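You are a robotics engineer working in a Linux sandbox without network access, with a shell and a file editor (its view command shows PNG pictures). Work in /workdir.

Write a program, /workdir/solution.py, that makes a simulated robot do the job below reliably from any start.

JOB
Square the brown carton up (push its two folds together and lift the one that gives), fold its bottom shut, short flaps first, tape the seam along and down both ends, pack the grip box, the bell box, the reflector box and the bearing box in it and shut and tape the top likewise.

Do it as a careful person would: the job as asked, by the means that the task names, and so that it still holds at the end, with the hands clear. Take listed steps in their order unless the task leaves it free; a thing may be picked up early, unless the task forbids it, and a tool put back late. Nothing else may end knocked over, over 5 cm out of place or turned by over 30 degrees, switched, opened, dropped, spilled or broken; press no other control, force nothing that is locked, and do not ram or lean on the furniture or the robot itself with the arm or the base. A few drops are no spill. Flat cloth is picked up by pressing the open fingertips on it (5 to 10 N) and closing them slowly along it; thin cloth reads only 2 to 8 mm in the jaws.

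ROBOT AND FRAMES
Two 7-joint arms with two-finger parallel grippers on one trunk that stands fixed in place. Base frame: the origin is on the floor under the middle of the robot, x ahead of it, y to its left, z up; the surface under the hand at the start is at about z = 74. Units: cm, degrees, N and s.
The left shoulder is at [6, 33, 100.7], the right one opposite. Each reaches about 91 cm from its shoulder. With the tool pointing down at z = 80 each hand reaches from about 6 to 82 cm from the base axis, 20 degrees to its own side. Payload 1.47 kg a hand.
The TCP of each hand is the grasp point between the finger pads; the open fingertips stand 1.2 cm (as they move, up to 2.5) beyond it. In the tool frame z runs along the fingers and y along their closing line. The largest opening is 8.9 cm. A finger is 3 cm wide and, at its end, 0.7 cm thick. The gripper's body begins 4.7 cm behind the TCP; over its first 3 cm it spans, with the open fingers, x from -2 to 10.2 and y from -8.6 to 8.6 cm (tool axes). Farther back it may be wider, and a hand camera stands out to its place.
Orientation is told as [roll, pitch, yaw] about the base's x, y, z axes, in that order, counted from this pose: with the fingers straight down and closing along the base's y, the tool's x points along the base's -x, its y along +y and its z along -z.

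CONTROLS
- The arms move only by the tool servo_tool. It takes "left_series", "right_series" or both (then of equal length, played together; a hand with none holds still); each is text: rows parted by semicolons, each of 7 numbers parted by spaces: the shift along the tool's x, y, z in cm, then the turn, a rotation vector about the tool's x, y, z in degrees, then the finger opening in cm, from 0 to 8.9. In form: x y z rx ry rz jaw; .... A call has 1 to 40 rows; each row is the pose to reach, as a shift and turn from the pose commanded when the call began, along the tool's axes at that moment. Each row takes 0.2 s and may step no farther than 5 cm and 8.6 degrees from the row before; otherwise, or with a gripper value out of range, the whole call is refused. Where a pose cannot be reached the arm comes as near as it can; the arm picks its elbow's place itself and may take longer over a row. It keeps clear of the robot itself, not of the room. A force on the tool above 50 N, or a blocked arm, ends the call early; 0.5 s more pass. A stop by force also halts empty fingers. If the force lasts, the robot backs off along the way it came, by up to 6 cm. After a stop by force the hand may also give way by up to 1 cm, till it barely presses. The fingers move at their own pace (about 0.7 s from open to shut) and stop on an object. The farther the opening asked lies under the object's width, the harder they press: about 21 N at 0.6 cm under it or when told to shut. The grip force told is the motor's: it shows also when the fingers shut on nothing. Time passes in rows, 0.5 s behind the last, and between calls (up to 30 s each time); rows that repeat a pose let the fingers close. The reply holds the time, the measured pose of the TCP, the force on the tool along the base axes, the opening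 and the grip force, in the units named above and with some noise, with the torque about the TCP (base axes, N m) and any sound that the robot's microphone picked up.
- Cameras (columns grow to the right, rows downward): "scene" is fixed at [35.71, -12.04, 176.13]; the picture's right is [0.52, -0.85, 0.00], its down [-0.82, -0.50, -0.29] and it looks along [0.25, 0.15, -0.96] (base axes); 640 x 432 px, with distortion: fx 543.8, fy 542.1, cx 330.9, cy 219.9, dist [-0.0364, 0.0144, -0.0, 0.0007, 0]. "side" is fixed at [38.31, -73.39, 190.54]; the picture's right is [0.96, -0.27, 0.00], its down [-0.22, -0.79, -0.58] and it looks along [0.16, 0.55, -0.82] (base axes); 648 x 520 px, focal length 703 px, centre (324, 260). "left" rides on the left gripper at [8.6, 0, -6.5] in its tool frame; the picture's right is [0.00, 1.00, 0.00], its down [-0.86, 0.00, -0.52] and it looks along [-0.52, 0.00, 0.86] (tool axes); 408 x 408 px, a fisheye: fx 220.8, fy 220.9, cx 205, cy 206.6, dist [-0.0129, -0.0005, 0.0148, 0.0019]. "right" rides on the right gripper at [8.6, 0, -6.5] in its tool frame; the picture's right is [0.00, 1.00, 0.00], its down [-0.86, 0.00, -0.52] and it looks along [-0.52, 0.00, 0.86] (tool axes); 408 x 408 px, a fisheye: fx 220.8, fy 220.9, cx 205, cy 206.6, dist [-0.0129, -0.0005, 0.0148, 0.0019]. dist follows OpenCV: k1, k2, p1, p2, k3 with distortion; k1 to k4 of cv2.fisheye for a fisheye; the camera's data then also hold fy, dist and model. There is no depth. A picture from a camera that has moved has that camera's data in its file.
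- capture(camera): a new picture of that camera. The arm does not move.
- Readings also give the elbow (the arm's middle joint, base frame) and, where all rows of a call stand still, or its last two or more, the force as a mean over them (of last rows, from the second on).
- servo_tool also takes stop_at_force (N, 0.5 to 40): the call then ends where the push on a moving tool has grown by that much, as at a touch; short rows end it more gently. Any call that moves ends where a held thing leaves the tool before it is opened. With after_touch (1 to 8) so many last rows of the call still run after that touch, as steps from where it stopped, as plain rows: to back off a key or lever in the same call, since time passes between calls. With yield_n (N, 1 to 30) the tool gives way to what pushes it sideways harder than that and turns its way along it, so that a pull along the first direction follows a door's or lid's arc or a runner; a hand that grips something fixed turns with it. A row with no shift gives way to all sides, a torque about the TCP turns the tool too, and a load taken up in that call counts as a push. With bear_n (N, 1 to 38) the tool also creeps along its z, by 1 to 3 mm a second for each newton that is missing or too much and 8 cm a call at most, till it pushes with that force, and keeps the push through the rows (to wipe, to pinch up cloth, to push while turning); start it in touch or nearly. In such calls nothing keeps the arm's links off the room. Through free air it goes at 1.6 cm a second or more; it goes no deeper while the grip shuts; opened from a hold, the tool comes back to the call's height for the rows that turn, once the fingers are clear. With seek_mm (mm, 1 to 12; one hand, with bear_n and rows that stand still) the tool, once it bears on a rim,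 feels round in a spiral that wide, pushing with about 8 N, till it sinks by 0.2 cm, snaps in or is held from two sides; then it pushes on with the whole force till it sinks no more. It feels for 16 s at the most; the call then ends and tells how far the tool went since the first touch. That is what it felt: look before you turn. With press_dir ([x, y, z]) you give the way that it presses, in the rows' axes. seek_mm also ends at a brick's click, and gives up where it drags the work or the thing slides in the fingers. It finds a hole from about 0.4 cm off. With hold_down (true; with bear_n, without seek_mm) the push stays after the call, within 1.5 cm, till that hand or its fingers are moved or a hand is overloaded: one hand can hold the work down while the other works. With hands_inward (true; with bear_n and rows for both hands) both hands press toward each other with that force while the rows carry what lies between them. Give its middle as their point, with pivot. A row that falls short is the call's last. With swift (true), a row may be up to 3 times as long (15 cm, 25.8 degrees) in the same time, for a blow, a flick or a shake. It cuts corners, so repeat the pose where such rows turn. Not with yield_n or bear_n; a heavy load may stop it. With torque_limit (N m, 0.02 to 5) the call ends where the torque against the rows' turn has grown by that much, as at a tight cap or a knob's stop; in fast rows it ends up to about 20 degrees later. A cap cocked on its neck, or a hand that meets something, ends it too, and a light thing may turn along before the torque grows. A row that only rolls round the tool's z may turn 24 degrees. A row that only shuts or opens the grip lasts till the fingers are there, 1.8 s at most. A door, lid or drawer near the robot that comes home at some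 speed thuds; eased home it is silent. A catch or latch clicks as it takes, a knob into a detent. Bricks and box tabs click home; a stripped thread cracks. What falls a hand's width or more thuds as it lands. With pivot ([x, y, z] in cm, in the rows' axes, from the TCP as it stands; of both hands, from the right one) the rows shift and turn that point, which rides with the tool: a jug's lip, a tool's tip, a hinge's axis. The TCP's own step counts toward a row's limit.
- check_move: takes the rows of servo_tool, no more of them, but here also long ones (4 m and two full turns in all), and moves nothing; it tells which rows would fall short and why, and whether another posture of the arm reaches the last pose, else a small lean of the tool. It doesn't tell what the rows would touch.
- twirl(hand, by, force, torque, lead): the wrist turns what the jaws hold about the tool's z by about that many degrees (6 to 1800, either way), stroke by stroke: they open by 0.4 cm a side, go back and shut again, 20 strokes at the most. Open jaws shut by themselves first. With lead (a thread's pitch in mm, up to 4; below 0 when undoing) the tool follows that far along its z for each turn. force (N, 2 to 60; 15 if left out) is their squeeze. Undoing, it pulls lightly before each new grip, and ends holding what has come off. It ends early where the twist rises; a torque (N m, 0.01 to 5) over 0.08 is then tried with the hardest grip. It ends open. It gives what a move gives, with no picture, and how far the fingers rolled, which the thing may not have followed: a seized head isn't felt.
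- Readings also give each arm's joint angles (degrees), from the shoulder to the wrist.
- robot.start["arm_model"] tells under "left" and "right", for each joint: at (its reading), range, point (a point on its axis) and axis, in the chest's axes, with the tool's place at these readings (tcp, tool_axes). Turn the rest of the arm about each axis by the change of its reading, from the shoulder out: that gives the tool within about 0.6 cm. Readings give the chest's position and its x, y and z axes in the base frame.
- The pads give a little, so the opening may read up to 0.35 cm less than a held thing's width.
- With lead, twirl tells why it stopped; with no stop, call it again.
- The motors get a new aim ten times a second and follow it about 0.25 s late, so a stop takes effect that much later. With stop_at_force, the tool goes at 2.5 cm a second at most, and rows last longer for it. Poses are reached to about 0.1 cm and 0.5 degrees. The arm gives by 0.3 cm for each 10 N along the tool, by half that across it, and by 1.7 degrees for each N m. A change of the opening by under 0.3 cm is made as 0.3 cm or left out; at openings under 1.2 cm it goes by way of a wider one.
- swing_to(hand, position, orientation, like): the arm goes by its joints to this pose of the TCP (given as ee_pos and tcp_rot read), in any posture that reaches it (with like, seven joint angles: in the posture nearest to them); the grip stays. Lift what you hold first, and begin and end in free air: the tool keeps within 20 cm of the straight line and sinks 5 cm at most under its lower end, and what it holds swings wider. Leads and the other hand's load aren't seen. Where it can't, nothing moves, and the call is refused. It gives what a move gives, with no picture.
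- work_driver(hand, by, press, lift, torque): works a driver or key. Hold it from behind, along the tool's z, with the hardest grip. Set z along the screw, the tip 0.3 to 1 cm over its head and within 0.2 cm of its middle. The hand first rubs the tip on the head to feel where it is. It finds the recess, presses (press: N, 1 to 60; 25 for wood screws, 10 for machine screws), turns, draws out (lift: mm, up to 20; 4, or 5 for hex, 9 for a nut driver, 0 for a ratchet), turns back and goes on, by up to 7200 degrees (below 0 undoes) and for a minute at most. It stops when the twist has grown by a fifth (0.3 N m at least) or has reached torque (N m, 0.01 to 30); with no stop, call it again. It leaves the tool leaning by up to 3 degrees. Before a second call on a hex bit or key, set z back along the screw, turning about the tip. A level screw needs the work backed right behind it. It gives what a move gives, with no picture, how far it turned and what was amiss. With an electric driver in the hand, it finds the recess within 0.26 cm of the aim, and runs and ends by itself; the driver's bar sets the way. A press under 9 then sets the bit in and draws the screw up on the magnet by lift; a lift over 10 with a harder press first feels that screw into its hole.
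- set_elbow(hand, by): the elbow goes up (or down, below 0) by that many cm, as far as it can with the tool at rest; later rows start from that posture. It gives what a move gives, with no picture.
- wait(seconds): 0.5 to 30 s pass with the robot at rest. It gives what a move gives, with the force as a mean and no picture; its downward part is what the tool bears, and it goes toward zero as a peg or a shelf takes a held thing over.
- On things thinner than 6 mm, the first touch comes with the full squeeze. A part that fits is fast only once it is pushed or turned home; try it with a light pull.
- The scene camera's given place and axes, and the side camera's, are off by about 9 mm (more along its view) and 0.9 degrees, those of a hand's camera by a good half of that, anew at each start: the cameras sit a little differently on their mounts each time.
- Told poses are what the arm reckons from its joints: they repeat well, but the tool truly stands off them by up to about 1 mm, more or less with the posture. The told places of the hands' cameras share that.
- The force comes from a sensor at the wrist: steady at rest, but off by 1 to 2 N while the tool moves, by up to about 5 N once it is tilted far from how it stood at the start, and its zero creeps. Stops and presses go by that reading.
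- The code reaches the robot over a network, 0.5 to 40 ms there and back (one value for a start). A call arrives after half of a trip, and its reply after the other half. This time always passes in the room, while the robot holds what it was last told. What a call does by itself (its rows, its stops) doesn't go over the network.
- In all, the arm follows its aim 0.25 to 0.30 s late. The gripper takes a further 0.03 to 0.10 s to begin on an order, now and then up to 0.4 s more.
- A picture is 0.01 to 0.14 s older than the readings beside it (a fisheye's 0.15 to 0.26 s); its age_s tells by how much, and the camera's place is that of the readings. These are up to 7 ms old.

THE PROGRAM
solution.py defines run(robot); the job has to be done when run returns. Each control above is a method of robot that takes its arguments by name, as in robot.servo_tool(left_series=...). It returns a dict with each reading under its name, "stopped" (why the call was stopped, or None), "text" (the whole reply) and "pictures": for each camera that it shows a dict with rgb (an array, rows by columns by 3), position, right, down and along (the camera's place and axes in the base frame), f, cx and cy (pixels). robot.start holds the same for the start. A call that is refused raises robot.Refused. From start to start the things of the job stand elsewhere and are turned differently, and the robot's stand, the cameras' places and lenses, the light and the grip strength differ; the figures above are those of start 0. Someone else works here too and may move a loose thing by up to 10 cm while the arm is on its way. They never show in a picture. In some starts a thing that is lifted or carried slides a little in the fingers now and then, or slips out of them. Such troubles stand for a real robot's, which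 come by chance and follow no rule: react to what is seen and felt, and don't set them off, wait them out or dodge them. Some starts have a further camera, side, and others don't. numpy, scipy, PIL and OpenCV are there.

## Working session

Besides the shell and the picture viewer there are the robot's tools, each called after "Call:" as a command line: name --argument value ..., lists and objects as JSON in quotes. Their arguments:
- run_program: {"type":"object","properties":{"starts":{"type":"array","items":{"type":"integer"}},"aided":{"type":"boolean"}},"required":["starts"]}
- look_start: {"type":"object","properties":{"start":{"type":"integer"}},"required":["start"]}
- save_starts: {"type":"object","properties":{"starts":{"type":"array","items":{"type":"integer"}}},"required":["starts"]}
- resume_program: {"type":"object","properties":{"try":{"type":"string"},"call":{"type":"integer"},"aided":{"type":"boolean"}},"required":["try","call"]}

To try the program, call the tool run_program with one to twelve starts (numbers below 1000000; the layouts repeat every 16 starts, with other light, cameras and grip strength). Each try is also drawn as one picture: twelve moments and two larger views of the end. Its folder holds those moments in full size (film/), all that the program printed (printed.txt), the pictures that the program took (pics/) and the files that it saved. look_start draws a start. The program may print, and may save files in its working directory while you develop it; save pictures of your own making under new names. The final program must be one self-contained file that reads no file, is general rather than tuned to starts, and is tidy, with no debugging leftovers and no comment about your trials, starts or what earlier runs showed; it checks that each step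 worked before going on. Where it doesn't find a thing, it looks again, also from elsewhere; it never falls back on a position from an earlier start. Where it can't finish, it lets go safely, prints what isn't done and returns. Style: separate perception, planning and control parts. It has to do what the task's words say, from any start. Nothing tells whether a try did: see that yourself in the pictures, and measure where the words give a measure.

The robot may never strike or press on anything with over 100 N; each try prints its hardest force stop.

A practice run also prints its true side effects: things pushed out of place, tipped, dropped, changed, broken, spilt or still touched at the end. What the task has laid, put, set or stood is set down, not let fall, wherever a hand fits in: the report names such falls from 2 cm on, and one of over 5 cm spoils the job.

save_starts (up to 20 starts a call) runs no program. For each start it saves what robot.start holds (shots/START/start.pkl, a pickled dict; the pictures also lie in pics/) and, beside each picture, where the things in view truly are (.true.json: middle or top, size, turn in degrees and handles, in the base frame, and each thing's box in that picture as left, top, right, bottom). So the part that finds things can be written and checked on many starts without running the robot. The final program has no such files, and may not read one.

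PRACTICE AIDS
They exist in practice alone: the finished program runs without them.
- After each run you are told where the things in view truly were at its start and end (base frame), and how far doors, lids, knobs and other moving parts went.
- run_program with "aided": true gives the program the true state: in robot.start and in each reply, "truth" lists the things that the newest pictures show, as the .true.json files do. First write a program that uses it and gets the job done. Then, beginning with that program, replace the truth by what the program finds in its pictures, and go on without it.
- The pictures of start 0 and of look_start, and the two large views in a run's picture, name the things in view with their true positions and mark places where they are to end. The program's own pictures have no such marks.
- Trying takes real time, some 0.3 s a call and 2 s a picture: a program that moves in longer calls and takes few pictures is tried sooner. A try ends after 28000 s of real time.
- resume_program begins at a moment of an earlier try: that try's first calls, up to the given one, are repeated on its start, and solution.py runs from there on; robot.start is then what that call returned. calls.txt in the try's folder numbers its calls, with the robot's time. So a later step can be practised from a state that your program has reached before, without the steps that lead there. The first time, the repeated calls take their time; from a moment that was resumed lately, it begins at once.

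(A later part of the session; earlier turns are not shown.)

Call:
run_program --starts '[20,21,22,23,24,25,26,28]' --aided true

```text
start 20: the program ran to its end; ended at 1277 s after 581 calls; force stops 0; side effects: none; picture: runs/038_start20/film.png
truly, at the start (base frame, cm): brown carton middle [66.0, -17.8, 74.2], turned -87.0 degrees; grip box middle [76.4, 18.4, 75.9], turned -83.0 degrees; brown carton inside top [61.8, -18.0, 81.3], turned -87.0 degrees; bell box middle [63.4, 16.9, 76.4], turned -83.0 degrees; reflector box middle [64.5, 7.7, 75.7], turned -83.0 degrees; bearing box middle [76.9, 9.1, 75.9], turned -83.0 degrees; brown carton left bottom flap middle [57.9, -15.2, 74.8], turned to 0.0 degrees (shut 90.0, open 0.0); brown carton front bottom flap middle [57.7, -18.2, 74.2], turned to 0.0 degrees (shut 90.0, open 0.0); brown carton back bottom flap middle [58.4, -32.2, 75.1], turned to 0.0 degrees (shut 90.0, open 0.0); brown carton left wall middle [65.9, -14.8, 74.8], turned to 2.0 degrees (shut 90.0, open 0.0); brown carton right bottom flap middle [58.9, -35.2, 74.4], turned to -0.0 degrees (shut 90.0, open 0.0); brown carton back wall middle [66.7, -31.8, 75.1], turned to 178.0 degrees (shut 90.0, open 0.0); brown carton right wall middle [66.9, -34.8, 74.4], turned to 2.0 degrees (shut 90.0, open 0.0); brown carton left top flap middle [73.9, -14.4, 74.8], turned to 0.0 degrees (shut 90.0, open 0.0); brown carton front top flap middle [74.4, -17.4, 74.2], turned to 0.0 degrees (shut 90.0, open 0.0); brown carton back top flap middle [75.1, -31.3, 75.1], turned to 0.0 degrees (shut 90.0, open 0.0)
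truly, at the end (base frame, cm): brown carton middle [62.4, -22.1, 79.0], turned -179.0 degrees; grip box middle [69.5, -15.2, 76.2], turned 178.0 degrees; brown carton inside top [62.3, -14.9, 74.8], turned -179.0 degrees; bell box middle [62.1, -11.5, 76.3], turned -88.0 degrees; reflector box middle [55.0, -18.3, 76.0], turned -177.0 degrees; bearing box middle [62.7, -17.8, 75.8], turned -89.0 degrees; brown carton right top flap middle [55.6, -15.0, 83.4], turned to 90.0 degrees (shut 90.0, open 0.0); brown carton front top flap middle [62.3, -18.5, 83.8], turned to 90.3 degrees (shut 90.0, open 0.0); brown carton right wall middle [52.0, -15.1, 79.0], turned to 89.6 degrees (shut 90.0, open 0.0); brown carton back top flap middle [62.1, -11.3, 83.8], turned to 90.3 degrees (shut 90.0, open 0.0); brown carton left top flap middle [68.8, -14.8, 83.4], turned to 90.0 degrees (shut 90.0, open 0.0); brown carton right bottom flap middle [55.6, -15.0, 74.5], turned to 89.7 degrees (shut 90.0, open 0.0); brown carton back wall middle [62.0, -7.7, 79.0], turned to 90.4 degrees (shut 90.0, open 0.0); brown carton front bottom flap middle [62.3, -18.5, 74.2], turned to 90.0 degrees (shut 90.0, open 0.0); brown carton left wall middle [72.4, -14.7, 79.0], turned to 89.6 degrees (shut 90.0, open 0.0)
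truly, parts that move: brown carton left bottom flap turns from 90 (shut) to 0 (open) degrees: 0 at the start, 0 to 159.3 on the way, 89.7 at the end; brown carton front bottom flap turns from 90 (shut) to 0 (open) degrees: 0 at the start, 0 to 90.4 on the way, 90 at the end; brown carton back bottom flap turns from 90 (shut) to 0 (open) degrees: 0 at the start, 0 to 90.4 on the way, 90 at the end; brown carton left wall turns from 90 (shut) to 0 (open) degrees: 2 at the start, 2 to 135 on the way, 89.6 at the end; brown carton right bottom flap turns from 90 (shut) to 0 (open) degrees: -0 at the start, -0 to 137.7 on the way, 89.7 at the end; brown carton back wall turns from 90 (shut) to 0 (open) degrees: 178 at the start, 45 to 178 on the way, 90.4 at the end; brown carton right wall turns from 90 (shut) to 0 (open) degrees: 2 at the start, 2 to 135 on the way, 89.6 at the end; brown carton left top flap turns from 90 (shut) to 0 (open) degrees: 0 at the start, 0 to 142.5 on the way, 90 at the end
The carton is packed and taped.

start 21: the program ran to its end; ended at 342 s after 142 calls; force stops 0; side effects: none; picture: runs/038_start21/film.png
truly, at the start (base frame, cm): brown carton middle [63.3, -6.3, 74.2], turned -83.0 degrees; grip box middle [65.0, 25.3, 75.9], turned -108.0 degrees; brown carton inside top [59.1, -6.7, 81.3], turned -83.0 degrees; bell box middle [52.6, 29.4, 76.4], turned -108.0 degrees; reflector box middle [49.7, 20.6, 75.7], turned -108.0 degrees; bearing box middle [61.6, 16.7, 75.9], turned -108.0 degrees; black spares tray middle [58.3, 22.8, 74.7], turned -108.0 degrees; brown carton back bottom flap middle [56.6, -21.1, 75.1], turned to 0.0 degrees (shut 90.0, open 0.0); brown carton front bottom flap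 middle [55.0, -7.2, 74.2], turned to 0.0 degrees (shut 90.0, open 0.0); brown carton left bottom flap middle [55.0, -4.2, 74.8], turned to 0.0 degrees (shut 90.0, open 0.0); brown carton back wall middle [64.9, -20.1, 75.1], turned to 178.0 degrees (shut 90.0, open 0.0); brown carton left wall middle [62.9, -3.3, 74.8], turned to 2.0 degrees (shut 90.0, open 0.0); red tape gun middle [59.6, -38.9, 76.9], turned 22.0 degrees; brown carton back top flap middle [73.3, -19.2, 75.1], turned to 0.0 degrees (shut 90.0, open 0.0); brown carton left top flap middle [70.9, -2.3, 74.8], turned to 0.0 degrees (shut 90.0, open 0.0); brown carton front top flap middle [71.6, -5.3, 74.2], turned to 0.0 degrees (shut 90.0, open 0.0)
truly, at the end (base frame, cm): brown carton middle [57.2, -11.7, 85.9], turned 20.0 degrees; grip box middle [65.0, 25.3, 75.9], turned -108.0 degrees; brown carton inside top [54.7, -5.0, 90.1], turned 20.0 degrees; bell box middle [52.6, 29.4, 76.4], turned -108.0 degrees; reflector box middle [49.7, 20.6, 75.7], turned -108.0 degrees; bearing box middle [61.6, 16.7, 75.9], turned -108.0 degrees; brown carton front bottom flap middle [57.2, -11.7, 94.3], turned to 0.2 degrees (shut 90.0, open 0.0); brown carton back bottom flap middle [52.8, 2.0, 94.3], turned to 0.0 degrees (shut 90.0, open 0.0); brown carton left bottom flap middle [48.8, -7.3, 90.3], turned to 89.7 degrees (shut 90.0, open 0.0); brown carton left wall middle [45.4, -8.4, 85.9], turned to 87.2 degrees (shut 90.0, open 0.0); brown carton back wall middle [52.8, 2.0, 85.9], turned to 92.8 degrees (shut 90.0, open 0.0); brown carton right bottom flap middle [61.1, -2.4, 90.3], turned to 90.6 degrees (shut 90.0, open 0.0); brown carton right wall middle [64.5, -1.3, 85.9], turned to 87.2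 degrees (shut 90.0, open 0.0); brown carton left top flap middle [45.4, -8.4, 77.9], turned to -0.0 degrees (shut 90.0, open 0.0); brown carton front top flap middle [57.2, -11.6, 77.5], turned to 0.9 degrees (shut 90.0, open 0.0); black spares tray middle [58.3, 22.8, 74.7], turned -108.0 degrees
truly, parts that move: brown carton back bottom flap turns from 90 (shut) to 0 (open) degrees: 0 at the start, 0 to 0 on the way, 0 at the end; brown carton front bottom flap turns from 90 (shut) to 0 (open) degrees: 0 at the start, 0 to 0.2 on the way, 0.2 at the end; brown carton left bottom flap turns from 90 (shut) to 0 (open) degrees: 0 at the start, 0 to 149.2 on the way, 89.7 at the end; brown carton back wall turns from 90 (shut) to 0 (open) degrees: 178 at the start, 45 to 178 on the way, 92.8 at the end; brown carton left wall turns from 90 (shut) to 0 (open) degrees: 2 at the start, 2 to 135 on the way, 87.2 at the end; brown carton back top flap turns from 90 (shut) to 0 (open) degrees: 0 at the start, -0.3 to 0.4 on the way, 0.1 at the end; brown carton left top flap turns from 90 (shut) to 0 (open) degrees: 0 at the start, 0 to 0 on the way, -0 at the end; brown carton front top flap turns from 90 (shut) to 0 (open) degrees: 0 at the start, 0 to 1.4 on the way, 0.9 at the end
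Trying to turn the carton lengthwise: it is out of reach.
Trying to turn the carton lengthwise: it is out of reach.
Stopped: could not turn the carton lengthwise. Not done: turn the carton lengthwise, fold the long bottom flaps, tape the bottom, turn the carton over, spread t

start 22: the program ran to its end; ended at 1387 s after 607 calls; force stops 0; side effects: none; picture: runs/038_start22/film.png
truly, at the start (base frame, cm): brown carton middle [60.8, -19.3, 74.2], turned -86.0 degrees; grip box middle [55.5, 15.9, 75.9], turned -4.0 degrees; brown carton inside top [56.6, -19.6, 81.3], turned -86.0 degrees; bell box middle [54.6, 2.9, 76.4], turned -4.0 degrees; reflector box middle [63.9, 2.3, 75.7], turned -4.0 degrees; bearing box middle [64.7, 14.8, 75.9], turned -4.0 degrees; black spares tray middle [59.6, 10.1, 74.7], turned -4.0 degrees; brown carton back bottom flap middle [53.4, -33.8, 75.1], turned to 0.0 degrees (shut 90.0, open 0.0); brown carton front bottom flap middle [52.5, -19.8, 74.2], turned to 0.0 degrees (shut 90.0, open 0.0); brown carton left bottom flap middle [52.7, -16.8, 74.8], turned to 0.0 degrees (shut 90.0, open 0.0); brown carton back wall middle [61.7, -33.3, 75.1], turned to 178.0 degrees (shut 90.0, open 0.0); brown carton left wall middle [60.7, -16.3, 74.8], turned to 2.0 degrees (shut 90.0, open 0.0); brown carton back top flap middle [70.1, -32.7, 75.1], turned to 0.0 degrees (shut 90.0, open 0.0); brown carton left top flap middle [68.6, -15.8, 74.8], turned to 0.0 degrees (shut 90.0, open 0.0); brown carton front top flap middle [69.2, -18.8, 74.2], turned to 0.0 degrees (shut 90.0, open 0.0)
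truly, at the end (base frame, cm): brown carton middle [59.7, -28.1, 79.0], turned -173.0 degrees; grip box middle [66.3, -20.5, 76.2], turned 8.0 degrees; brown carton inside top [58.9, -21.0, 74.8], turned -173.0 degrees; bell box middle [58.6, -17.8, 76.5], turned -83.0 degrees; reflector box middle [52.1, -25.3, 76.0], turned 8.0 degrees; bearing box middle [59.1, -23.9, 75.8], turned -84.0 degrees; brown carton right top flap middle [52.1, -21.7, 83.4], turned to 90.0 degrees (shut 90.0, open 0.0); brown carton front top flap middle [59.3, -24.6, 83.8], turned to 90.3 degrees (shut 90.0, open 0.0); brown carton back top flap middle [58.1, -17.4, 83.8], turned to 90.3 degrees (shut 90.0, open 0.0); brown carton right wall middle [48.6, -22.2, 79.0], turned to 88.4 degrees (shut 90.0, open 0.0); brown carton left top flap middle [65.3, -20.3, 83.4], turned to 90.0 degrees (shut 90.0, open 0.0); brown carton back wall middle [57.7, -13.9, 79.0], turned to 91.6 degrees (shut 90.0, open 0.0); brown carton front bottom flap middle [59.3, -24.6, 74.2], turned to 90.0 degrees (shut 90.0, open 0.0); brown carton left wall middle [68.8, -19.8, 79.0], turned to 88.4 degrees (shut 90.0, open 0.0); brown carton back bottom flap middle [58.1, -17.4, 74.2], turned to 90.0 degrees (shut 90.0, open 0.0); brown carton left bottom flap middle [65.3, -20.3, 74.5], turned to 89.7 degrees (shut 90.0, open 0.0)
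truly, parts that move: brown carton back bottom flap turns from 90 (shut) to 0 (open) degrees: 0 at the start, 0 to 90.4 on the way, 90 at the end; brown carton front bottom flap turns from 90 (shut) to 0 (open) degrees: 0 at the start, 0 to 90.4 on the way, 90 at the end; brown carton left bottom flap turns from 90 (shut) to 0 (open) degrees: 0 at the start, 0 to 146 on the way, 89.7 at the end; brown carton back wall turns from 90 (shut) to 0 (open) degrees: 178 at the start, 45 to 178 on the way, 91.6 at the end; brown carton left wall turns from 90 (shut) to 0 (open) degrees: 2 at the start, 2 to 135 on the way, 88.4 at the end; brown carton back top flap turns from 90 (shut) to 0 (open) degrees: 0 at the start, -99.5 to 90.3 on the way, 90.3 at the end; brown carton left top flap turns from 90 (shut) to 0 (open) degrees: 0 at the start, 0 to 142.5 on the way, 90 at the end; brown carton front top flap turns from 90 (shut) to 0 (open) degrees: 0 at the start, -100.3 to 90.3 on the way, 90.3 at the end
The carton is packed and taped.

start 23: the program ran to its end; ended at 426 s after 188 calls; force stops 0; side effects: none; picture: runs/038_start23/film.png
truly, at the start (base frame, cm): grip box middle [72.8, 12.0, 75.9], turned -77.0 degrees; brown carton inside top [67.2, -20.0, 81.3], turned -124.0 degrees; bell box middle [60.2, 9.1, 76.4], turned -77.0 degrees; reflector box middle [62.3, 0.0, 75.7], turned -77.0 degrees; bearing box middle [74.5, 2.9, 75.9], turned -77.0 degrees; brown carton back bottom flap middle [55.8, -29.2, 75.1], turned to 0.0 degrees (shut 90.0, open 0.0); brown carton right bottom flap middle [54.5, -32.0, 74.4], turned to -0.0 degrees (shut 90.0, open 0.0); brown carton back wall middle [62.8, -34.0, 75.1], turned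 to 178.0 degrees (shut 90.0, open 0.0); brown carton right wall middle [61.1, -36.5, 74.4], turned to 2.0 degrees (shut 90.0, open 0.0); brown carton front bottom flap middle [63.7, -17.7, 74.2], turned to 0.0 degrees (shut 90.0, open 0.0); black spares tray middle [68.5, 6.4, 74.7], turned -77.0 degrees; brown carton left bottom flap middle [65.7, -15.4, 74.8], turned to 0.0 degrees (shut 90.0, open 0.0); brown carton right top flap middle [67.7, -41.0, 74.4], turned to -0.0 degrees (shut 90.0, open 0.0); brown carton back top flap middle [69.7, -38.7, 75.1], turned to 0.0 degrees (shut 90.0, open 0.0); brown carton left wall middle [72.3, -19.9, 74.8], turned to 2.0 degrees (shut 90.0, open 0.0)
truly, at the end (base frame, cm): grip box middle [73.0, 11.9, 75.9], turned -76.0 degrees; brown carton inside top [52.6, -19.3, 81.3], turned -87.0 degrees; bell box middle [60.4, 8.7, 76.4], turned -76.0 degrees; reflector box middle [62.7, -0.3, 75.7], turned -76.0 degrees; bearing box middle [74.8, 2.7, 75.9], turned -76.0 degrees; brown carton back bottom flap middle [49.2, -33.6, 75.1], turned to 0.0 degrees (shut 90.0, open 0.0); brown carton front bottom flap middle [48.4, -19.6, 74.2], turned to 0.1 degrees (shut 90.0, open 0.0); brown carton left bottom flap middle [48.6, -16.6, 74.8], turned to 0.0 degrees (shut 90.0, open 0.0); brown carton right bottom flap middle [49.8, -36.5, 74.4], turned to 0.0 degrees (shut 90.0, open 0.0); brown carton back wall middle [57.6, -33.1, 75.1], turned to 178.0 degrees (shut 90.0, open 0.0); brown carton left wall middle [56.6, -16.1, 74.8], turned to 2.0 degrees (shut 90.0, open 0.0); brown carton right wall middle [57.8, -36.1, 74.4], turned to 2.0 degrees (shut 90.0, open 0.0); brown carton back top flap middle [66.0, -32.6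, 75.1], turned to 0.0 degrees (shut 90.0, open 0.0); brown carton left top flap middle [64.6, -15.6, 74.8], turned to 0.0 degrees (shut 90.0, open 0.0); brown carton front top flap middle [65.2, -18.6, 74.2], turned to 0.1 degrees (shut 90.0, open 0.0); brown carton right top flap middle [65.7, -35.6, 74.4], turned to -0.0 degrees (shut 90.0, open 0.0)
truly, parts that move: brown carton back bottom flap turns from 90 (shut) to 0 (open) degrees: 0 at the start, 0 to 0 on the way, 0 at the end; brown carton right bottom flap turns from 90 (shut) to 0 (open) degrees: -0 at the start, -0 to -0 on the way, 0 at the end; brown carton back wall turns from 90 (shut) to 0 (open) degrees: 178 at the start, 178 to 178 on the way, 178 at the end; brown carton right wall turns from 90 (shut) to 0 (open) degrees: 2 at the start, 2 to 2 on the way, 2 at the end; brown carton front bottom flap turns from 90 (shut) to 0 (open) degrees: 0 at the start, 0 to 0.1 on the way, 0.1 at the end; brown carton left bottom flap turns from 90 (shut) to 0 (open) degrees: 0 at the start, 0 to 0 on the way, 0 at the end; brown carton right top flap turns from 90 (shut) to 0 (open) degrees: -0 at the start, -0 to -0 on the way, -0 at the end; brown carton back top flap turns from 90 (shut) to 0 (open) degrees: 0 at the start, 0 to 0 on the way, 0 at the end
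Trying to square the carton up: a hand met something on its way in.
Trying to square the carton up: a hand met something on its way in.
Trying to square the carton up: a hand met something on its way in.
Stopped: could not square the carton up. Not done: square the carton up, stand the carton up, fold the short bottom flaps, turn the carton lengthwise, fold the

start 24: the program ran to its end; ended at 1276 s after 603 calls; force stops 0; side effects: none; picture: runs/038_start24/film.png
truly, at the start (base frame, cm): grip box middle [67.0, 30.6, 75.9], turned -94.0 degrees; brown carton inside top [63.7, -4.3, 81.3], turned -117.0 degrees; bell box middle [54.1, 31.5, 76.4], turned -94.0 degrees; reflector box middle [53.5, 22.2, 75.7], turned -94.0 degrees; bearing box middle [65.9, 21.4, 75.9], turned -94.0 degrees; brown carton back bottom flap middle [53.5, -14.8, 75.1], turned to 0.0 degrees (shut 90.0, open 0.0); brown carton right bottom flap middle [52.5, -17.7, 74.4], turned to -0.0 degrees (shut 90.0, open 0.0); brown carton back wall middle [61.0, -18.7, 75.1], turned to 178.0 degrees (shut 90.0, open 0.0); brown carton right wall middle [59.6, -21.4, 74.4], turned to 2.0 degrees (shut 90.0, open 0.0); black spares tray middle [61.3, 26.5, 74.7], turned -94.0 degrees; brown carton front bottom flap middle [60.0, -2.4, 74.2], turned to 0.0 degrees (shut 90.0, open 0.0); brown carton left bottom flap middle [61.7, 0.1, 74.8], turned to 0.0 degrees (shut 90.0, open 0.0); brown carton left wall middle [68.8, -3.6, 74.8], turned to 2.0 degrees (shut 90.0, open 0.0); brown carton back top flap middle [68.4, -22.6, 75.1], turned to 0.0 degrees (shut 90.0, open 0.0); brown carton front top flap middle [74.9, -10.1, 74.2], turned to 0.0 degrees (shut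 90.0, open 0.0); brown carton left top flap middle [75.9, -7.3, 74.8], turned to 0.0 degrees (shut 90.0, open 0.0)
truly, at the end (base frame, cm): brown carton middle [63.9, -7.4, 79.0], turned 173.0 degrees; grip box middle [71.9, -1.6, 76.2], turned 174.0 degrees; brown carton inside top [64.8, -0.2, 74.8], turned 173.0 degrees; bell box middle [64.8, 3.2, 76.3], turned -97.0 degrees; reflector box middle [56.9, -2.5, 76.0], turned 174.0 degrees; brown carton back top flap middle [64.7, 3.4, 83.8], turned to 90.3 degrees (shut 90.0, open 0.0); brown carton right top flap middle [58.0, 0.7, 83.4], turned to 90.0 degrees (shut 90.0, open 0.0); brown carton front top flap middle [64.3, -3.8, 83.8], turned to 90.3 degrees (shut 90.0, open 0.0); brown carton back wall middle [65.1, 7.0, 79.0], turned to 92.0 degrees (shut 90.0, open 0.0); brown carton right wall middle [54.4, 1.0, 79.0], turned to 88.0 degrees (shut 90.0, open 0.0); black spares tray middle [61.3, 26.5, 74.7], turned -94.0 degrees
truly, parts that move: brown carton back bottom flap turns from 90 (shut) to 0 (open) degrees: 0 at the start, 0 to 90.4 on the way, 90 at the end; brown carton right bottom flap turns from 90 (shut) to 0 (open) degrees: -0 at the start, -0 to 146.5 on the way, 89.8 at the end; brown carton back wall turns from 90 (shut) to 0 (open) degrees: 178 at the start, 45 to 178 on the way, 92 at the end; brown carton right wall turns from 90 (shut) to 0 (open) degrees: 2 at the start, 2 to 135 on the way, 88 at the end; brown carton front bottom flap turns from 90 (shut) to 0 (open) degrees: 0 at the start, 0 to 90.4 on the way, 90 at the end; brown carton left bottom flap turns from 90 (shut) to 0 (open) degrees: 0 at the start, 0 to 154.2 on the way, 89.7 at the end; brown carton left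 wall turns from 90 (shut) to 0 (open) degrees: 2 at the start, 2 to 135 on the way, 88 at the end; brown carton back top flap turns from 90 (shut) to 0 (open) degrees: 0 at the start, -100.5 to 90.3 on the way, 90.3 at the end
Trying to tape the top: the tape gun has slipped out of the hand.
The carton is packed and taped.

start 25: the program ran to its end; ended at 1433 s after 646 calls; force stops 1, the hardest at 50 N; side effects: none; picture: runs/038_start25/film.png
truly, at the start (base frame, cm): brown carton middle [60.1, -15.5, 74.2], turned -82.0 degrees; grip box middle [62.9, 14.9, 75.9], turned -95.0 degrees; brown carton inside top [55.9, -16.1, 81.3], turned -82.0 degrees; bell box middle [49.9, 16.0, 76.4], turned -95.0 degrees; reflector box middle [49.1, 6.8, 75.7], turned -95.0 degrees; bearing box middle [61.6, 5.7, 75.9], turned -95.0 degrees; brown carton left bottom flap middle [51.8, -13.7, 74.8], turned to 0.0 degrees (shut 90.0, open 0.0); brown carton front bottom flap middle [51.8, -16.7, 74.2], turned to 0.0 degrees (shut 90.0, open 0.0); brown carton back bottom flap middle [53.8, -30.6, 75.1], turned to 0.0 degrees (shut 90.0, open 0.0); brown carton left wall middle [59.7, -12.6, 74.8], turned to 2.0 degrees (shut 90.0, open 0.0); black spares tray middle [57.0, 10.9, 74.7], turned -95.0 degrees; brown carton right bottom flap middle [54.6, -33.5, 74.4], turned to -0.0 degrees (shut 90.0, open 0.0); brown carton back wall middle [62.1, -29.4, 75.1], turned to 178.0 degrees (shut 90.0, open 0.0); brown carton right wall middle [62.5, -32.4, 74.4], turned to 2.0 degrees (shut 90.0, open 0.0); brown carton left top flap middle [67.6, -11.4, 74.8], turned to 0.0 degrees (shut 90.0, open 0.0); brown carton front top flap middle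 [68.4, -14.4, 74.2], turned to 0.0 degrees (shut 90.0, open 0.0)
truly, at the end (base frame, cm): brown carton middle [57.7, -23.8, 79.0], turned -159.0 degrees; grip box middle [62.1, -14.9, 76.2], turned -159.0 degrees; brown carton inside top [55.1, -17.1, 74.8], turned -159.0 degrees; bell box middle [53.6, -14.1, 76.3], turned -69.0 degrees; reflector box middle [49.4, -23.1, 76.0], turned -157.0 degrees; bearing box middle [56.2, -20.0, 75.8], turned -69.0 degrees; brown carton right top flap middle [48.7, -19.5, 83.4], turned to 90.0 degrees (shut 90.0, open 0.0); brown carton front top flap middle [56.4, -20.5, 83.8], turned to 90.3 degrees (shut 90.0, open 0.0); brown carton back top flap middle [53.4, -13.9, 83.8], turned to 90.3 degrees (shut 90.0, open 0.0); brown carton right wall middle [45.4, -20.8, 79.0], turned to 88.3 degrees (shut 90.0, open 0.0); brown carton left top flap middle [61.1, -14.8, 83.4], turned to 90.0 degrees (shut 90.0, open 0.0); brown carton back wall middle [52.1, -10.5, 79.0], turned to 91.7 degrees (shut 90.0, open 0.0); brown carton right bottom flap middle [48.7, -19.5, 74.5], turned to 89.7 degrees (shut 90.0, open 0.0); brown carton front bottom flap middle [56.4, -20.5, 74.2], turned to 90.0 degrees (shut 90.0, open 0.0); brown carton left wall middle [64.4, -13.5, 79.0], turned to 88.3 degrees (shut 90.0, open 0.0); brown carton back bottom flap middle [53.4, -13.9, 74.2], turned to 90.0 degrees (shut 90.0, open 0.0)
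truly, parts that move: brown carton left bottom flap turns from 90 (shut) to 0 (open) degrees: 0 at the start, 0 to 142.3 on the way, 89.7 at the end; brown carton front bottom flap turns from 90 (shut) to 0 (open) degrees: 0 at the start, 0 to 90.4 on the way, 90 at the end; brown carton back bottom flap turns from 90 (shut) to 0 (open) degrees: 0 at the start, 0 to 90.4 on the way, 90 at the end; brown carton left wall turns from 90 (shut) to 0 (open) degrees: 2 at the start, 2 to 135 on the way, 88.3 at the end; brown carton right bottom flap turns from 90 (shut) to 0 (open) degrees: -0 at the start, -0 to 150.7 on the way, 89.7 at the end; brown carton back wall turns from 90 (shut) to 0 (open) degrees: 178 at the start, 45 to 178 on the way, 91.7 at the end; brown carton right wall turns from 90 (shut) to 0 (open) degrees: 2 at the start, 2 to 135 on the way, 88.3 at the end; brown carton left top flap turns from 90 (shut) to 0 (open) degrees: 0 at the start, 0 to 142.6 on the way, 90 at the end
Trying to square the carton up: stopped in row 13 (left hand): the force on the tool passed its limit at 50 N (the readings are from after the stop); the comman
Trying to turn the carton over: left hand out of reach, approached as far as the arm can: row 1 (row 1: joint 1, 7 at its end (1 is at the shoulder); short by 1
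The carton is packed and taped.

start 26: the program ran to its end; ended at 1283 s after 578 calls; force stops 0; side effects: none; picture: runs/038_start26/film.png
truly, at the start (base frame, cm): brown carton middle [58.9, -14.4, 74.2], turned -64.0 degrees; grip box middle [58.7, 8.0, 75.9], turned 95.0 degrees; brown carton inside top [55.1, -16.3, 81.3], turned -64.0 degrees; bell box middle [71.7, 9.1, 76.4], turned 95.0 degrees; reflector box middle [70.9, 18.4, 75.7], turned 95.0 degrees; bearing box middle [58.4, 17.3, 75.9], turned 95.0 degrees; brown carton left bottom flap middle [50.4, -15.3, 74.8], turned to 0.0 degrees (shut 90.0, open 0.0); brown carton front bottom flap middle [51.4, -18.2, 74.2], turned to 0.0 degrees (shut 90.0, open 0.0); brown carton back bottom flap middle [57.6, -30.7, 75.1], turned to 0.0 degrees (shut 90.0, open 0.0); brown carton left wall middle [57.5, -11.7, 74.8], turned to 2.0 degrees (shut 90.0, open 0.0); black spares tray middle [63.8, 13.0, 74.7], turned 95.0 degrees; brown carton right bottom flap middle [59.2, -33.2, 74.4], turned to -0.0 degrees (shut 90.0, open 0.0); brown carton back wall middle [65.1, -27.0, 75.1], turned to 178.0 degrees (shut 90.0, open 0.0); brown carton right wall middle [66.4, -29.7, 74.4], turned to 2.0 degrees (shut 90.0, open 0.0); brown carton left top flap middle [64.7, -8.2, 74.8], turned to 0.0 degrees (shut 90.0, open 0.0); brown carton front top flap middle [66.4, -10.7, 74.2], turned to 0.0 degrees (shut 90.0, open 0.0)
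truly, at the end (base frame, cm): brown carton middle [57.0, -23.8, 79.0], turned -168.0 degrees; grip box middle [62.5, -15.6, 76.2], turned 11.0 degrees; brown carton inside top [55.5, -16.8, 74.8], turned -168.0 degrees; bell box middle [54.2, -13.6, 76.3], turned -78.0 degrees; reflector box middle [48.8, -21.6, 76.0], turned 15.0 degrees; bearing box middle [55.6, -19.8, 75.8], turned 102.0 degrees; brown carton right top flap middle [48.7, -18.1, 83.4], turned to 90.0 degrees (shut 90.0, open 0.0); brown carton front top flap middle [56.2, -20.3, 83.8], turned to 90.3 degrees (shut 90.0, open 0.0); brown carton back top flap middle [54.2, -13.4, 83.8], turned to 90.3 degrees (shut 90.0, open 0.0); brown carton right wall middle [45.3, -19.0, 79.0], turned to 87.9 degrees (shut 90.0, open 0.0); brown carton left top flap middle [61.7, -15.6, 83.4], turned to 90.0 degrees (shut 90.0, open 0.0); brown carton back wall middle [53.5, -9.9, 79.0], turned to 92.1 degrees (shut 90.0, open 0.0); brown carton right bottom flap middle [48.7, -18.1, 74.5], turned to 89.7 degrees (shut 90.0, open 0.0); brown carton front bottom flap middle [56.2, -20.3, 74.2], turned to 90.0 degrees (shut 90.0, open 0.0); brown carton left wall middle [65.2, -14.7, 79.0], turned to 87.9 degrees (shut 90.0, open 0.0); brown carton back bottom flap middle [54.2, -13.3, 74.2], turned to 90.0 degrees (shut 90.0, open 0.0)
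truly, parts that move: brown carton left bottom flap turns from 90 (shut) to 0 (open) degrees: 0 at the start, 0 to 150.2 on the way, 89.7 at the end; brown carton front bottom flap turns from 90 (shut) to 0 (open) degrees: 0 at the start, 0 to 90.4 on the way, 90 at the end; brown carton back bottom flap turns from 90 (shut) to 0 (open) degrees: 0 at the start, 0 to 90.4 on the way, 90 at the end; brown carton left wall turns from 90 (shut) to 0 (open) degrees: 2 at the start, 2 to 135 on the way, 87.9 at the end; brown carton right bottom flap turns from 90 (shut) to 0 (open) degrees: -0 at the start, -0 to 145.3 on the way, 89.7 at the end; brown carton back wall turns from 90 (shut) to 0 (open) degrees: 178 at the start, 45 to 178 on the way, 92.1 at the end; brown carton right wall turns from 90 (shut) to 0 (open) degrees: 2 at the start, 2 to 135 on the way, 87.9 at the end; brown carton left top flap turns from 90 (shut) to 0 (open) degrees: 0 at the start, 0 to 142.5 on the way, 90 at the end
The carton is packed and taped.

start 28: the program ran to its end; ended at 419 s after 192 calls; force stops 1, the hardest at 50 N; side effects: none; picture: runs/038_start28/film.png
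truly, at the start (base frame, cm): brown carton middle [58.2, -14.6, 74.2], turned -97.0 degrees; grip box middle [63.1, 6.9, 75.9], turned 90.0 degrees; brown carton inside top [54.0, -14.1, 81.3], turned -97.0 degrees; bell box middle [76.1, 6.9, 76.4], turned 90.0 degrees; reflector box middle [76.0, 16.2, 75.7], turned 90.0 degrees; bearing box middle [63.5, 16.2, 75.9], turned 90.0 degrees; brown carton back wall middle [56.5, -28.5, 75.1], turned to 178.0 degrees (shut 90.0, open 0.0); brown carton back bottom flap middle [48.2, -27.5, 75.1], turned to 0.0 degrees (shut 90.0, open 0.0); brown carton back top flap middle [64.8, -29.5, 75.1], turned to 0.0 degrees (shut 90.0, open 0.0); brown carton left wall middle [58.5, -11.6, 74.8], turned to 2.0 degrees (shut 90.0, open 0.0); brown carton front bottom flap middle [49.8, -13.6, 74.2], turned to 0.0 degrees (shut 90.0, open 0.0); brown carton left bottom flap middle [50.6, -10.6, 74.8], turned to 0.0 degrees (shut 90.0, open 0.0); brown carton front top flap middle [66.5, -15.6, 74.2], turned to 0.0 degrees (shut 90.0, open 0.0); brown carton left top flap middle [66.5, -12.5, 74.8], turned to 0.0 degrees (shut 90.0, open 0.0); red tape gun middle [66.1, -50.4, 76.9], turned -13.0 degrees; black spares tray middle [68.5, 11.4, 74.7], turned 90.0 degrees
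truly, at the end (base frame, cm): brown carton middle [54.7, -10.8, 74.2], turned -97.0 degrees; grip box middle [63.8, 6.1, 75.9], turned 92.0 degrees; brown carton inside top [50.5, -10.3, 81.3], turned -97.0 degrees; bell box middle [76.8, 6.6, 76.4], turned 92.0 degrees; reflector box middle [76.4, 15.9, 75.7], turned 92.0 degrees; bearing box middle [63.9, 15.4, 75.9], turned 92.0 degrees; brown carton back bottom flap middle [44.9, -21.9, 81.4], turned to 0.1 degrees (shut 90.0, open 0.0); brown carton back wall middle [53.2, -22.9, 81.4], turned to 150.8 degrees (shut 90.0, open 0.0); brown carton back top flap middle [61.5, -23.9, 81.4], turned to 0.0 degrees (shut 90.0, open 0.0); brown carton left bottom flap middle [47.2, -5.9, 77.9], turned to 0.2 degrees (shut 90.0, open 0.0); brown carton left wall middle [55.2, -6.8, 78.0], turned to 29.2 degrees (shut 90.0, open 0.0); brown carton front bottom flap middle [46.4, -9.8, 74.2], turned to 0.3 degrees (shut 90.0, open 0.0); brown carton left top flap middle [63.1, -7.8, 77.9], turned to 0.2 degrees (shut 90.0, open 0.0)
truly, parts that move: brown carton back wall turns from 90 (shut) to 0 (open) degrees: 178 at the start, 115.3 to 178 on the way, 150.8 at the end; brown carton back bottom flap turns from 90 (shut) to 0 (open) degrees: 0 at the start, 0 to 0.1 on the way, 0.1 at the end; brown carton back top flap turns from 90 (shut) to 0 (open) degrees: 0 at the start, 0 to 0 on the way, 0 at the end; brown carton left wall turns from 90 (shut) to 0 (open) degrees: 2 at the start, 2 to 64.7 on the way, 29.2 at the end; brown carton front bottom flap turns from 90 (shut) to 0 (open) degrees: 0 at the start, 0 to 0.5 on the way, 0.3 at the end; brown carton left bottom flap turns from 90 (shut) to 0 (open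) degrees: 0 at the start, 0 to 0.2 on the way, 0.2 at the end; brown carton front top flap turns from 90 (shut) to 0 (open) degrees: 0 at the start, 0 to 0.2 on the way, 0 at the end; brown carton left top flap turns from 90 (shut) to 0 (open) degrees: 0 at the start, 0 to 0.2 on the way, 0.2 at the end
Trying to square the carton up: stopped in row 13 (right hand): the force on the tool passed its limit at 50 N (the readings are from after the stop); the comma
Trying to square the carton up: a hand met something on its way in.
Trying to square the carton up: a hand met something on its way in.
Trying to square the carton up: a hand met something on its way in.
Trying to square the carton up: a hand met something on its way in.
Trying to square the carton up: a hand met something on its way in.
Stopped: could not square the carton up. Not done: square the carton up, stand the carton up, fold the short bottom flaps, turn the carton lengthwise, fold the
```

```bash
cd /workdir/runs; cut -c1-230 038_start23/log.txt | head -60; echo ......; cut -c1-230 038_start28/log.txt | sed -n 8,62p
```

```text
=== 0 find the things: call 0 clock 0.0 cpu 0
  survey Fit(values=array([ 67.  , -28.03,  55.64,   6.51,   0.  ,   0.  ]), share=0.9006849315068494, count=263)
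  calibrated Fit(values=array([ 66.78, -28.12,  55.84]), share=0.9908088235294118, count=1078) {'left': array([ 0.39,  0.47,  0.75,  0.57, -0.49,  0.07]), 'right': array([-0.05, -0.06,  0.26, -0.41,  0.21,  0.03])}
  survey tape gun [ 62.7 -60.5  -4.5] 0.94 116 TRUE [62.5, -60.8, 76.9] -4.0 tilt 0
  survey grip box [72.7 11.8 13.4 10.4  4.8  3. ] 0.8 111 TRUE [72.8, 12.0, 75.9] -77.0 tilt 0
  survey bell box [ 60.2   8.9 -76.7   5.4   5.4   4. ] 0.91 113 TRUE [60.2, 9.1, 76.4] -77.0 tilt 0
  survey reflector box [62.3 -0.2 13.   6.6  4.4  2.6] 0.8 109 TRUE [62.3, 0.0, 75.7] -77.0 tilt 0
  survey bearing box [ 74.4   2.8 -77.5   4.6   4.6   3. ] 0.82 168 TRUE [74.5, 2.9, 75.9] -77.0 tilt 0
     TRUE [67.2, -20.0, 81.3] -124.0 bbf=0 btf=0 bw=178 fbf=0 ftf=0 lbf=0 ltf=0 lw=2 rbf=-0 rtf=-0 rw=2
=== 1 square the carton up: call 24 clock 42.4 cpu 4
opening spot [[66.8, -28.1, 55.8], [57.0, -25.5, 91.7]] [[132158.9, 132160.0, 132242.4, 132158.8, 0.2, 1.1, 0.3, 0.0], [24.1, 5.7, 14.3, 14.6, 3.3, 4.8, 5.0, 1.6]]
  costs [20972.8   277.      8. ] chose 2 8.0
  confirm [-0.1 -0.3 -0.2] 0.94 133
    press 9 [5.8 2.3] [0. 0.]
    press 9 [4.3 0.6] [0.2  0.08]
    press 9 [ 3.6 -0.1] [0.35 0.1 ]
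    press 9 [2.2 0.2] [0.48 0.1 ]
    press 9 [2.3 0.1] [0.56 0.1 ]
    press 9 [1.7 0.4] [0.64 0.11]
    press 9 [ 0.2 -1.5] [0.7  0.12]
    slid [ 4.3 -0.1  8.7] [ 2.2 -1.   8.1]
  carton
     [ 57.1 -24.8  89.2   2.9  -0.    0. ] 0.89 330
     [ 57.1 -24.8  89.2   2.9  -0.    0. ] 0.89 331
     TRUE [53.0, -17.9, 81.3] -91.0 bbf=0 btf=0 bw=178 fbf=0 ftf=0 lbf=0 ltf=0 lw=2 rbf=0 rtf=-0 rw=2
opening spot [[57.1, -24.8, 89.2], [57.0, -25.5, 91.7]] [[93.8, 5.5, 8.0, 15.3, 3.1, 4.8, 1.2, 0.0], [24.1, 5.8, 14.5, 14.9, 3.3, 4.8, 1.8, 0.1]]
  costs [0.2 0.1 0.2] chose 1 0.1
  confirm [ 0.1 -0.3  0.2] 0.74 127
    press 9 [4.8 2. ] [0. 0.]
    press 9 [ 3.7 -0.7] [0.17 0.07]
    press 9 [ 2.6 -0.5] [0.3  0.05]
    press 9 [ 1.3 -0.3] [0.39 0.03]
    slid [0.6 2.7 7.6] [-1.   2.6  8.2]
  carton
     [ 57.2 -25.3  91.6   3.   -0.    0. ] 0.92 394
     [ 57.2 -25.3  91.6   3.   -0.    0. ] 0.92 394
     TRUE [52.8, -18.5, 81.3] -88.0 bbf=0 btf=0 bw=178 fbf=0 ftf=0 lbf=0 ltf=0 lw=2 rbf=0 rtf=-0 rw=2
opening spot [[57.2, -25.3, 91.6], [57.0, -26.0, 93.3]] [[24.1, 5.8, 14.9, 15.1, 2.8, 9.8, 2.4, 0.0], [9.8, 6.1, 28.1, 15.6, 4.0, 2.3, 1.2, 0.1]]
  costs [0.2 0.1 0.2] chose 1 0.1
  confirm [ 0.1 -0.2  0.2] 0.79 135
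    press 9 [4.6 1.4] [0. 0.]
    press 9 [3.5 1.3] [0.16 0.05]
    press 9 [2.3 0.6] [0.28 0.09]
    press 9 [ 1.1 -1.2] [0.36 0.12]
    slid [0.6 3.6 7.6] [0.7 3.8 8.8]
  carton
     [ 57.1 -25.9  93.3   3.2  -0.    0. ] 0.92 383
     [ 57.1 -25.9  93.3   3.2  -0.    0. ] 0.92 384
     TRUE [52.6, -19.2, 81.3] -87.0 bbf=0 btf=0 bw=178 fbf=0 ftf=0 lbf=0 ltf=0 lw=2 rbf=0 rtf=-0 rw=2
opening spot [[57.1, -25.9, 93.3], [57.0, -25.9, 93.3]] [[9.8, 6.2, 28.0, 15.9, 3.7, 2.3, 0.6, 0.0], [9.8, 5.9, 27.3, 15.0, 4.0, 2.3, 0.6, 0.0]]
  costs [9.8] chose 0 9.8
  confirm [ 0.1 -0.3 -0.1] 0.81 77
    stop: stopped in row 2 (left hand): the force on the tool changed by as much as was asked; the commanded pose now lies on the row's line, as far along as the tool got
Trying to square the carton up: a hand met something on its way in.
     in square_up:1896 > open_up:1914 > feel_in:1507 call 92
  carton
     [ 57.1 -25.8  93.2   2.8  -0.    0. ] 0.86 241
     [ 57.1 -25.8  93.2   2.8  -0.    0. ] 0.87 242
     TRUE [52.6, -19.2, 81.3] -87.0 bbf=0 btf=0 bw=178 fbf=0 ftf=0 lbf=0 ltf=0 lw=2 rbf=0 rtf=-0 rw=2
opening spot [[57.1, -25.8, 93.2], [57.0, -25.8, 93.3]] [[9.8, 5.8, 26.3, 15.0, 3.7, 4.8, 1.2, 0.0], [9.8, 5.6, 26.3, 14.2, 4.0, 4.8, 1.2, 0.0]]
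......
  survey bearing box [63.6 16.2  0.3  4.6  4.6  3. ] 0.95 72 TRUE [63.5, 16.2, 75.9] 90.0 tilt 0
     TRUE [54.0, -14.1, 81.3] -97.0 bbf=0 btf=0 bw=178 fbf=0 ftf=0 lbf=0 ltf=0 lw=2
=== 1 square the carton up: call 24 clock 41.8 cpu 3
opening spot [[57.2, -21.5, 82.9], [54.0, -20.1, 76.7]] [[12.3, 21.3, 21.0, 7.6, 0.1, 0.0, 0.0, 0.0], [3.8, 1.7, 5.5, 1.5, 5.7, 0.0, 0.0, 0.5]]
  costs [0.1 0.1 0.2] chose 0 0.1
  confirm [0.1 0.1 0. ] 0.82 124
    press 9 [4.2 0.9] [0. 0.]
    press 9 [4.2 0.8] [0.15 0.03]
    press 9 [2.3 0. ] [0.29 0.06]
    press 9 [0.8 0.1] [0.37 0.06]
    slid [ 2.2 -0.5  6.3] [ 2.3 -2.   7. ]
  carton
     [ 54.2 -20.3  77.8   2.6  -0.    0. ] 0.99 224
     [ 54.2 -20.4  77.8   2.4  -0.    0. ] 0.99 232
     TRUE [51.7, -12.7, 81.3] -102.0 bbf=0 btf=0 bw=178 fbf=0 ftf=0 lbf=0 ltf=0 lw=2
opening spot [[54.2, -20.4, 77.8], [53.0, -19.7, 80.0]] [[6.1, 4.0, 5.0, 1.6, 3.7, 0.0, 0.0, 0.0], [5.5, 2.6, 2.3, 0.4, 7.3, 0.0, 0.0, 0.2]]
  costs [0.  0.1 0.2] chose 0 0.0
  confirm [ 0.1 -0.   0.2] 0.85 128
    press 9 [4.  0.5] [0. 0.]
    press 9 [3.2 0. ] [0.14 0.02]
    press 9 [2.3 0.2] [0.25 0.02]
    press 9 [0.9 0.4] [0.33 0.02]
    slid [ 2.4 -0.7  6.2] [ 1.8 -1.9  7.2]
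  carton
     [ 53.2 -19.7  80.1   2.1  -0.    0. ] 0.99 260
     [ 53.2 -19.7  80.1   2.1  -0.    0. ] 0.99 260
     TRUE [50.4, -12.2, 81.3] -100.0 bbf=0 btf=0 bw=178 fbf=0 ftf=0 lbf=0 ltf=0 lw=2
opening spot [[53.2, -19.7, 80.1], [54.0, -20.4, 76.7]] [[6.5, 3.9, 2.7, 0.5, 5.7, 0.0, 0.0, 0.0], [2.6, 2.2, 5.6, 1.7, 5.7, 0.0, 0.0, 0.2]]
  costs [6.5] chose 0 6.5
  confirm [ 0.1 -0.1  0.1] 0.89 85
    press 25 [10.5  9.1] [0. 0.]
    press 25 [2.5 2. ] [0.6 0.6]
    gave [2.5 9.6 2.7] [-1.3 -8.5  0.7]
    stop: stopped in row 13 (right hand): the force on the tool passed its limit at 50 N (the readings are from after the stop); the commanded pose is now the measured one
Trying to square the carton up: stopped in row 13 (right hand): the force on the tool passed its limit at 50 N (the readings are from after the stop); the commanded pose is now the measured one.
     in square_up:1896 > open_up:1922 > move:1497 call 74
  carton
     [ 53.8 -16.7  82.9  29.9  -0.    0. ] 0.96 230
     [ 53.8 -16.7  82.9  29.9  -0.    0. ] 0.95 228
     TRUE [50.5, -10.3, 81.3] -97.0 bbf=0 btf=0 bw=151 fbf=0 ftf=0 lbf=0 ltf=0 lw=29 rbf=1 rtf=0 rw=29
  costs [83.5] chose 0 83.5
  confirm [ 0.1 -0.2  0.1] 0.97 135
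    stop: stopped in row 4 (left hand): the force on the tool changed by as much as was asked; the commanded pose now lies on the row's line, as far along as the tool got
Trying to square the carton up: a hand met something on its way in.
     in square_up:1894 > overbend:1934 > feel_in:1507 call 94
  carton
     [ 54.3 -12.2  81.6  78.7  -0.    0. ] 0.31 89
     [ 53.8 -16.7  82.9  29.6  -0.    0. ] 0.96 252
     TRUE [50.5, -10.3, 81.3] -97.0 bbf=0 btf=0 bw=151 fbf=0 ftf=0 lbf=0 ltf=0 lw=29 rbf=1 rtf=0 rw=29
  costs [83.5] chose 0 83.5
  confirm [ 0.1 -0.1  0.2] 0.98 135
    stop: stopped in row 4 (left hand): the force on the tool changed by as much as was asked; the commanded pose now lies on the row's line, as far along as the tool got
Trying to square the carton up: a hand met something on its way in.
     in square_up:1894 > overbend:1934 > feel_in:1507 call 114
  carton
```

```bash
cd /workdir/runs; cut -c1-260 038_start21/log.txt | tail -32; echo .....; grep -n -B8 -A12 "passed its limit" 038_start25/log.txt | cut -c1-260 | head -50
```

```text
  confirm [ 0.1  0.1 -0.2] 0.94 187
    squeeze [0.5 8.5 1.6] [-0.9 -8.3  0.3]
    turned [ 1.6  9.4 -0.3] [-1.2 -9.9 -0.5]
    stop: stopped in row 4 (left hand): the held thing left the tool; the commanded pose is now the measured one
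  carton
     [ 51.6 -12.   81.8  90.3   0.3  -0.4] 0.94 262
     [ 56.  -13.4  81.9  83.5  -0.    0. ] 0.46 123
     TRUE [51.7, -12.1, 90.1] -98.0 bbf=0 btf=-0 bw=90 fbf=0 ftf=1 lbf=0 ltf=0 lw=90 rbf=0 rtf=1 rw=90
=== 3 fold the short bottom flaps: call 104 clock 228.2 cpu 14
  costs [0.  0.1 0.2 0.3] chose 0 0.0
  confirm [ 0.   0.  -0.5] 0.65 107
    folded False [ 0.2 -2.   2.8] [0.5 1.7 2.9]
  carton
     [ 51.8 -11.9  81.5  90.5   0.7  -0.1] 0.87 272
     [ 51.7 -11.8  81.5  90.6   0.4  -0.6] 0.66 186
     TRUE [51.8, -12.0, 90.1] -98.0 bbf=0 btf=0 bw=90 fbf=0 ftf=1 lbf=90 ltf=-0 lw=90 rbf=91 rtf=1 rw=90
=== 4 turn the carton lengthwise: call 123 clock 295.1 cpu 17
work spot [ 54.5  -5.  200.3] [[1.8, 3.0, 0.0, 0.2, 0.0, 0.0, 0.0, 0.0, 1.4, 1.5, 0.1, 1.8, 1.1, 6.2, 2.3, 0.0, 0.0, 0.3, 0.0]]
  costs [0.] chose 0 0.0
  confirm [ 0.  -0.1  0. ] 0.66 65
    pinch 0.36
  carton
     [ 54.9  -4.7 200.5  92.8  -0.1   0.2] 0.92 259
     [54.9 -4.7 20.5 92.8  0.2 -0.1] 0.92 260
     TRUE [54.7, -5.0, 90.1] 20.0 bbf=0 btf=0 bw=93 fbf=0 ftf=1 lbf=90 ltf=-0 lw=87 rbf=91 rtf=1 rw=87
  costs [0.] chose None 100
Trying to turn the carton lengthwise: it is out of reach.
     in drag:2005 > choose:1313 > rank:1309 > cheapest:1303 call 138
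  costs [0.] chose None 100
Trying to turn the carton lengthwise: it is out of reach.
     in drag:2005 > choose:1313 > rank:1309 > cheapest:1303 call 141
Stopped: could not turn the carton lengthwise. Not done: turn the carton lengthwise, fold the long bottom flaps, tape the bottom, turn the carton over, spread the top flaps, pack the grip box, pack the bell box, pack the reflector box, pack the bearing box, fo
.....
21-     [ 51.  -23.4  90.7   1.7  -0.   -0. ] 0.97 413
22-     TRUE [46.8, -16.5, 81.3] -89.0 bbf=0 btf=0 bw=178 fbf=0 ftf=0 lbf=0 ltf=0 lw=2 rbf=0 rtf=-0 rw=2
23-opening spot [[51.0, -23.4, 90.7], [50.5, -23.4, 90.0]] [[0.1, 0.1, 0.5, 0.2, 0.0, 0.0, 0.0, 0.0], [0.1, 0.1, 0.4, 0.2, 0.0, 0.0, 0.0, 0.1]]
24-  costs [0.1] chose 0 0.1
25-  confirm [ 0.   0.1 -0.2] 0.91 94
26-    press 25 [8.2 8.6] [0. 0.]
27-    press 25 [ 0.5 -0.5] [0.6 0.6]
28-    gave [ 0.7 10.8  3. ] [-0.2 -8.8  0.6]
29:    stop: stopped in row 13 (left hand): the force on the tool passed its limit at 50 N (the readings are from after the stop); the commanded pose is now the measured one
30:Trying to square the carton up: stopped in row 13 (left hand): the force on the tool passed its limit at 50 N (the readings are from after the stop); the commanded pose is now the measured one.
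31-     in square_up:1896 > open_up:1922 > move:1497 call 55
32-  carton
33-     [ 51.6 -27.2  90.9  18.2  -0.   -0. ] 0.92 254
34-     [ 51.6 -27.2  90.9  18.1  -0.   -0. ] 0.92 255
35-     TRUE [47.3, -20.7, 81.3] -88.0 bbf=-0 btf=-0 bw=162 fbf=0 ftf=0 lbf=0 ltf=0 lw=18 rbf=-0 rtf=-0 rw=18
36-  costs [1.3] chose 0 1.3
37-  confirm [-0.1  0.1  0.4] 0.86 136
38-    raise [-0.1  4.1 -1.9] [-0.7 -2.9  6.9]
39-    leave [ 0.1 -0.3  0.1] [ 0.  -1.7  6.3]
40-    stop: stopped in row 10 (right hand): the held thing left the tool; the commanded pose is now the measured one
41-    bend [ 0.3 -0.4  0.3] [-2.  -0.2  7.3]
42-  carton
```

```bash
cd /workdir/runs; ls 038_start25/pics | grep -v json | grep scene; ls 038_start28/pics | grep scene | grep -v json; ls 038_start23/pics | grep scene | grep -v json; sed -n 50,58p 038_start25/calls.txt; grep -n "raised\|gave" 038_*/log.txt 036*/printed.txt | cut -c1-120
```

```text
000_scene.png
073_scene.png
329_scene.png
000_scene.png
097_scene.png
121_scene.png
144_scene.png
166_scene.png
188_scene.png
210_scene.png
000_scene.png
118_scene.png
141_scene.png
163_scene.png
50 98.7 s servo_tool
51 100.2 s servo_tool
52 103.0 s servo_tool
53 104.7 s servo_tool
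54 110.5 s servo_tool
55 113.5 s servo_tool
56 113.5 s capture
57 115.0 s servo_tool
58 116.6 s servo_tool
038_start20/log.txt:30:    gave [0.1 9.7 2.5] [ 0.4 -7.9  0.3]
038_start20/log.txt:31:    raised [ 0.2  2.1 -1.3] [-0.5 -2.   6.1]
038_start21/log.txt:28:    gave [ 2.2 10.9  2.6] [-1.6 -9.4  0.8]
038_start21/log.txt:29:    raised [ 0.4  2.7 -1.5] [-0.7 -0.7  6.9]
038_start22/log.txt:44:    gave [ 1.8 10.4  2.7] [-0.4 -7.9  0.6]
038_start22/log.txt:45:    raised [-1.   3.3 -2. ] [-1.3 -0.6  7.9]
038_start24/log.txt:29:    gave [1.7 8.9 2.2] [-0.6 -7.1  0.5]
038_start24/log.txt:30:    raised [ 0.4  3.5 -1.7] [-0.4 -1.   7. ]
038_start25/log.txt:28:    gave [ 0.7 10.8  3. ] [-0.2 -8.8  0.6]
038_start26/log.txt:27:    gave [-0.9 10.4  2.7] [ 1.7 -8.4  0.6]
038_start26/log.txt:28:    raised [-0.4  2.9 -1. ] [-0.5 -1.2  6.2]
038_start28/log.txt:40:    gave [2.5 9.6 2.7] [-1.3 -8.5  0.7]
036_start16/printed.txt:29:    gave [1.7 9.9 2.1] [-1.3 -8.4  0.8]
036_start16/printed.txt:30:    raised [ 0.3  3.2 -1.6] [-1.4 -1.8  7.6]
036_start17/printed.txt:29:    gave [1.7 9.8 2.5] [-0.9 -8.4  0.5]
036_start17/printed.txt:30:    raised [-0.1  2.7 -1.5] [ 0.1 -1.2  5.7]
036_start18/printed.txt:30:    gave [0.2 9.7 3.2] [ 0.3 -7.6  1. ]
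036_start18/printed.txt:31:    raised [-0.1  3.  -1.2] [-0.9 -1.6  6.1]
036_start19/printed.txt:29:    gave [-0.2 12.2  3.6] [ 1.  -9.3  0.3]
036_start19/printed.txt:30:    raised [-0.3  2.7 -1.6] [ 0.7 -1.4  6.3]
```

```bash
cd /workdir/runs; python - <<'E'
import cv2,numpy as np
ims=[cv2.imread(p) for p in ('038_start25/pics/073_scene.png','038_start28/pics/097_scene.png','038_start23/pics/118_scene.png','038_start28/pics/121_scene.png')]
cv2.imwrite('/tmp/m.png',np.vstack([np.hstack(ims[:2]),np.hstack(ims[2:])]))
E
```

```text
(no output)
```

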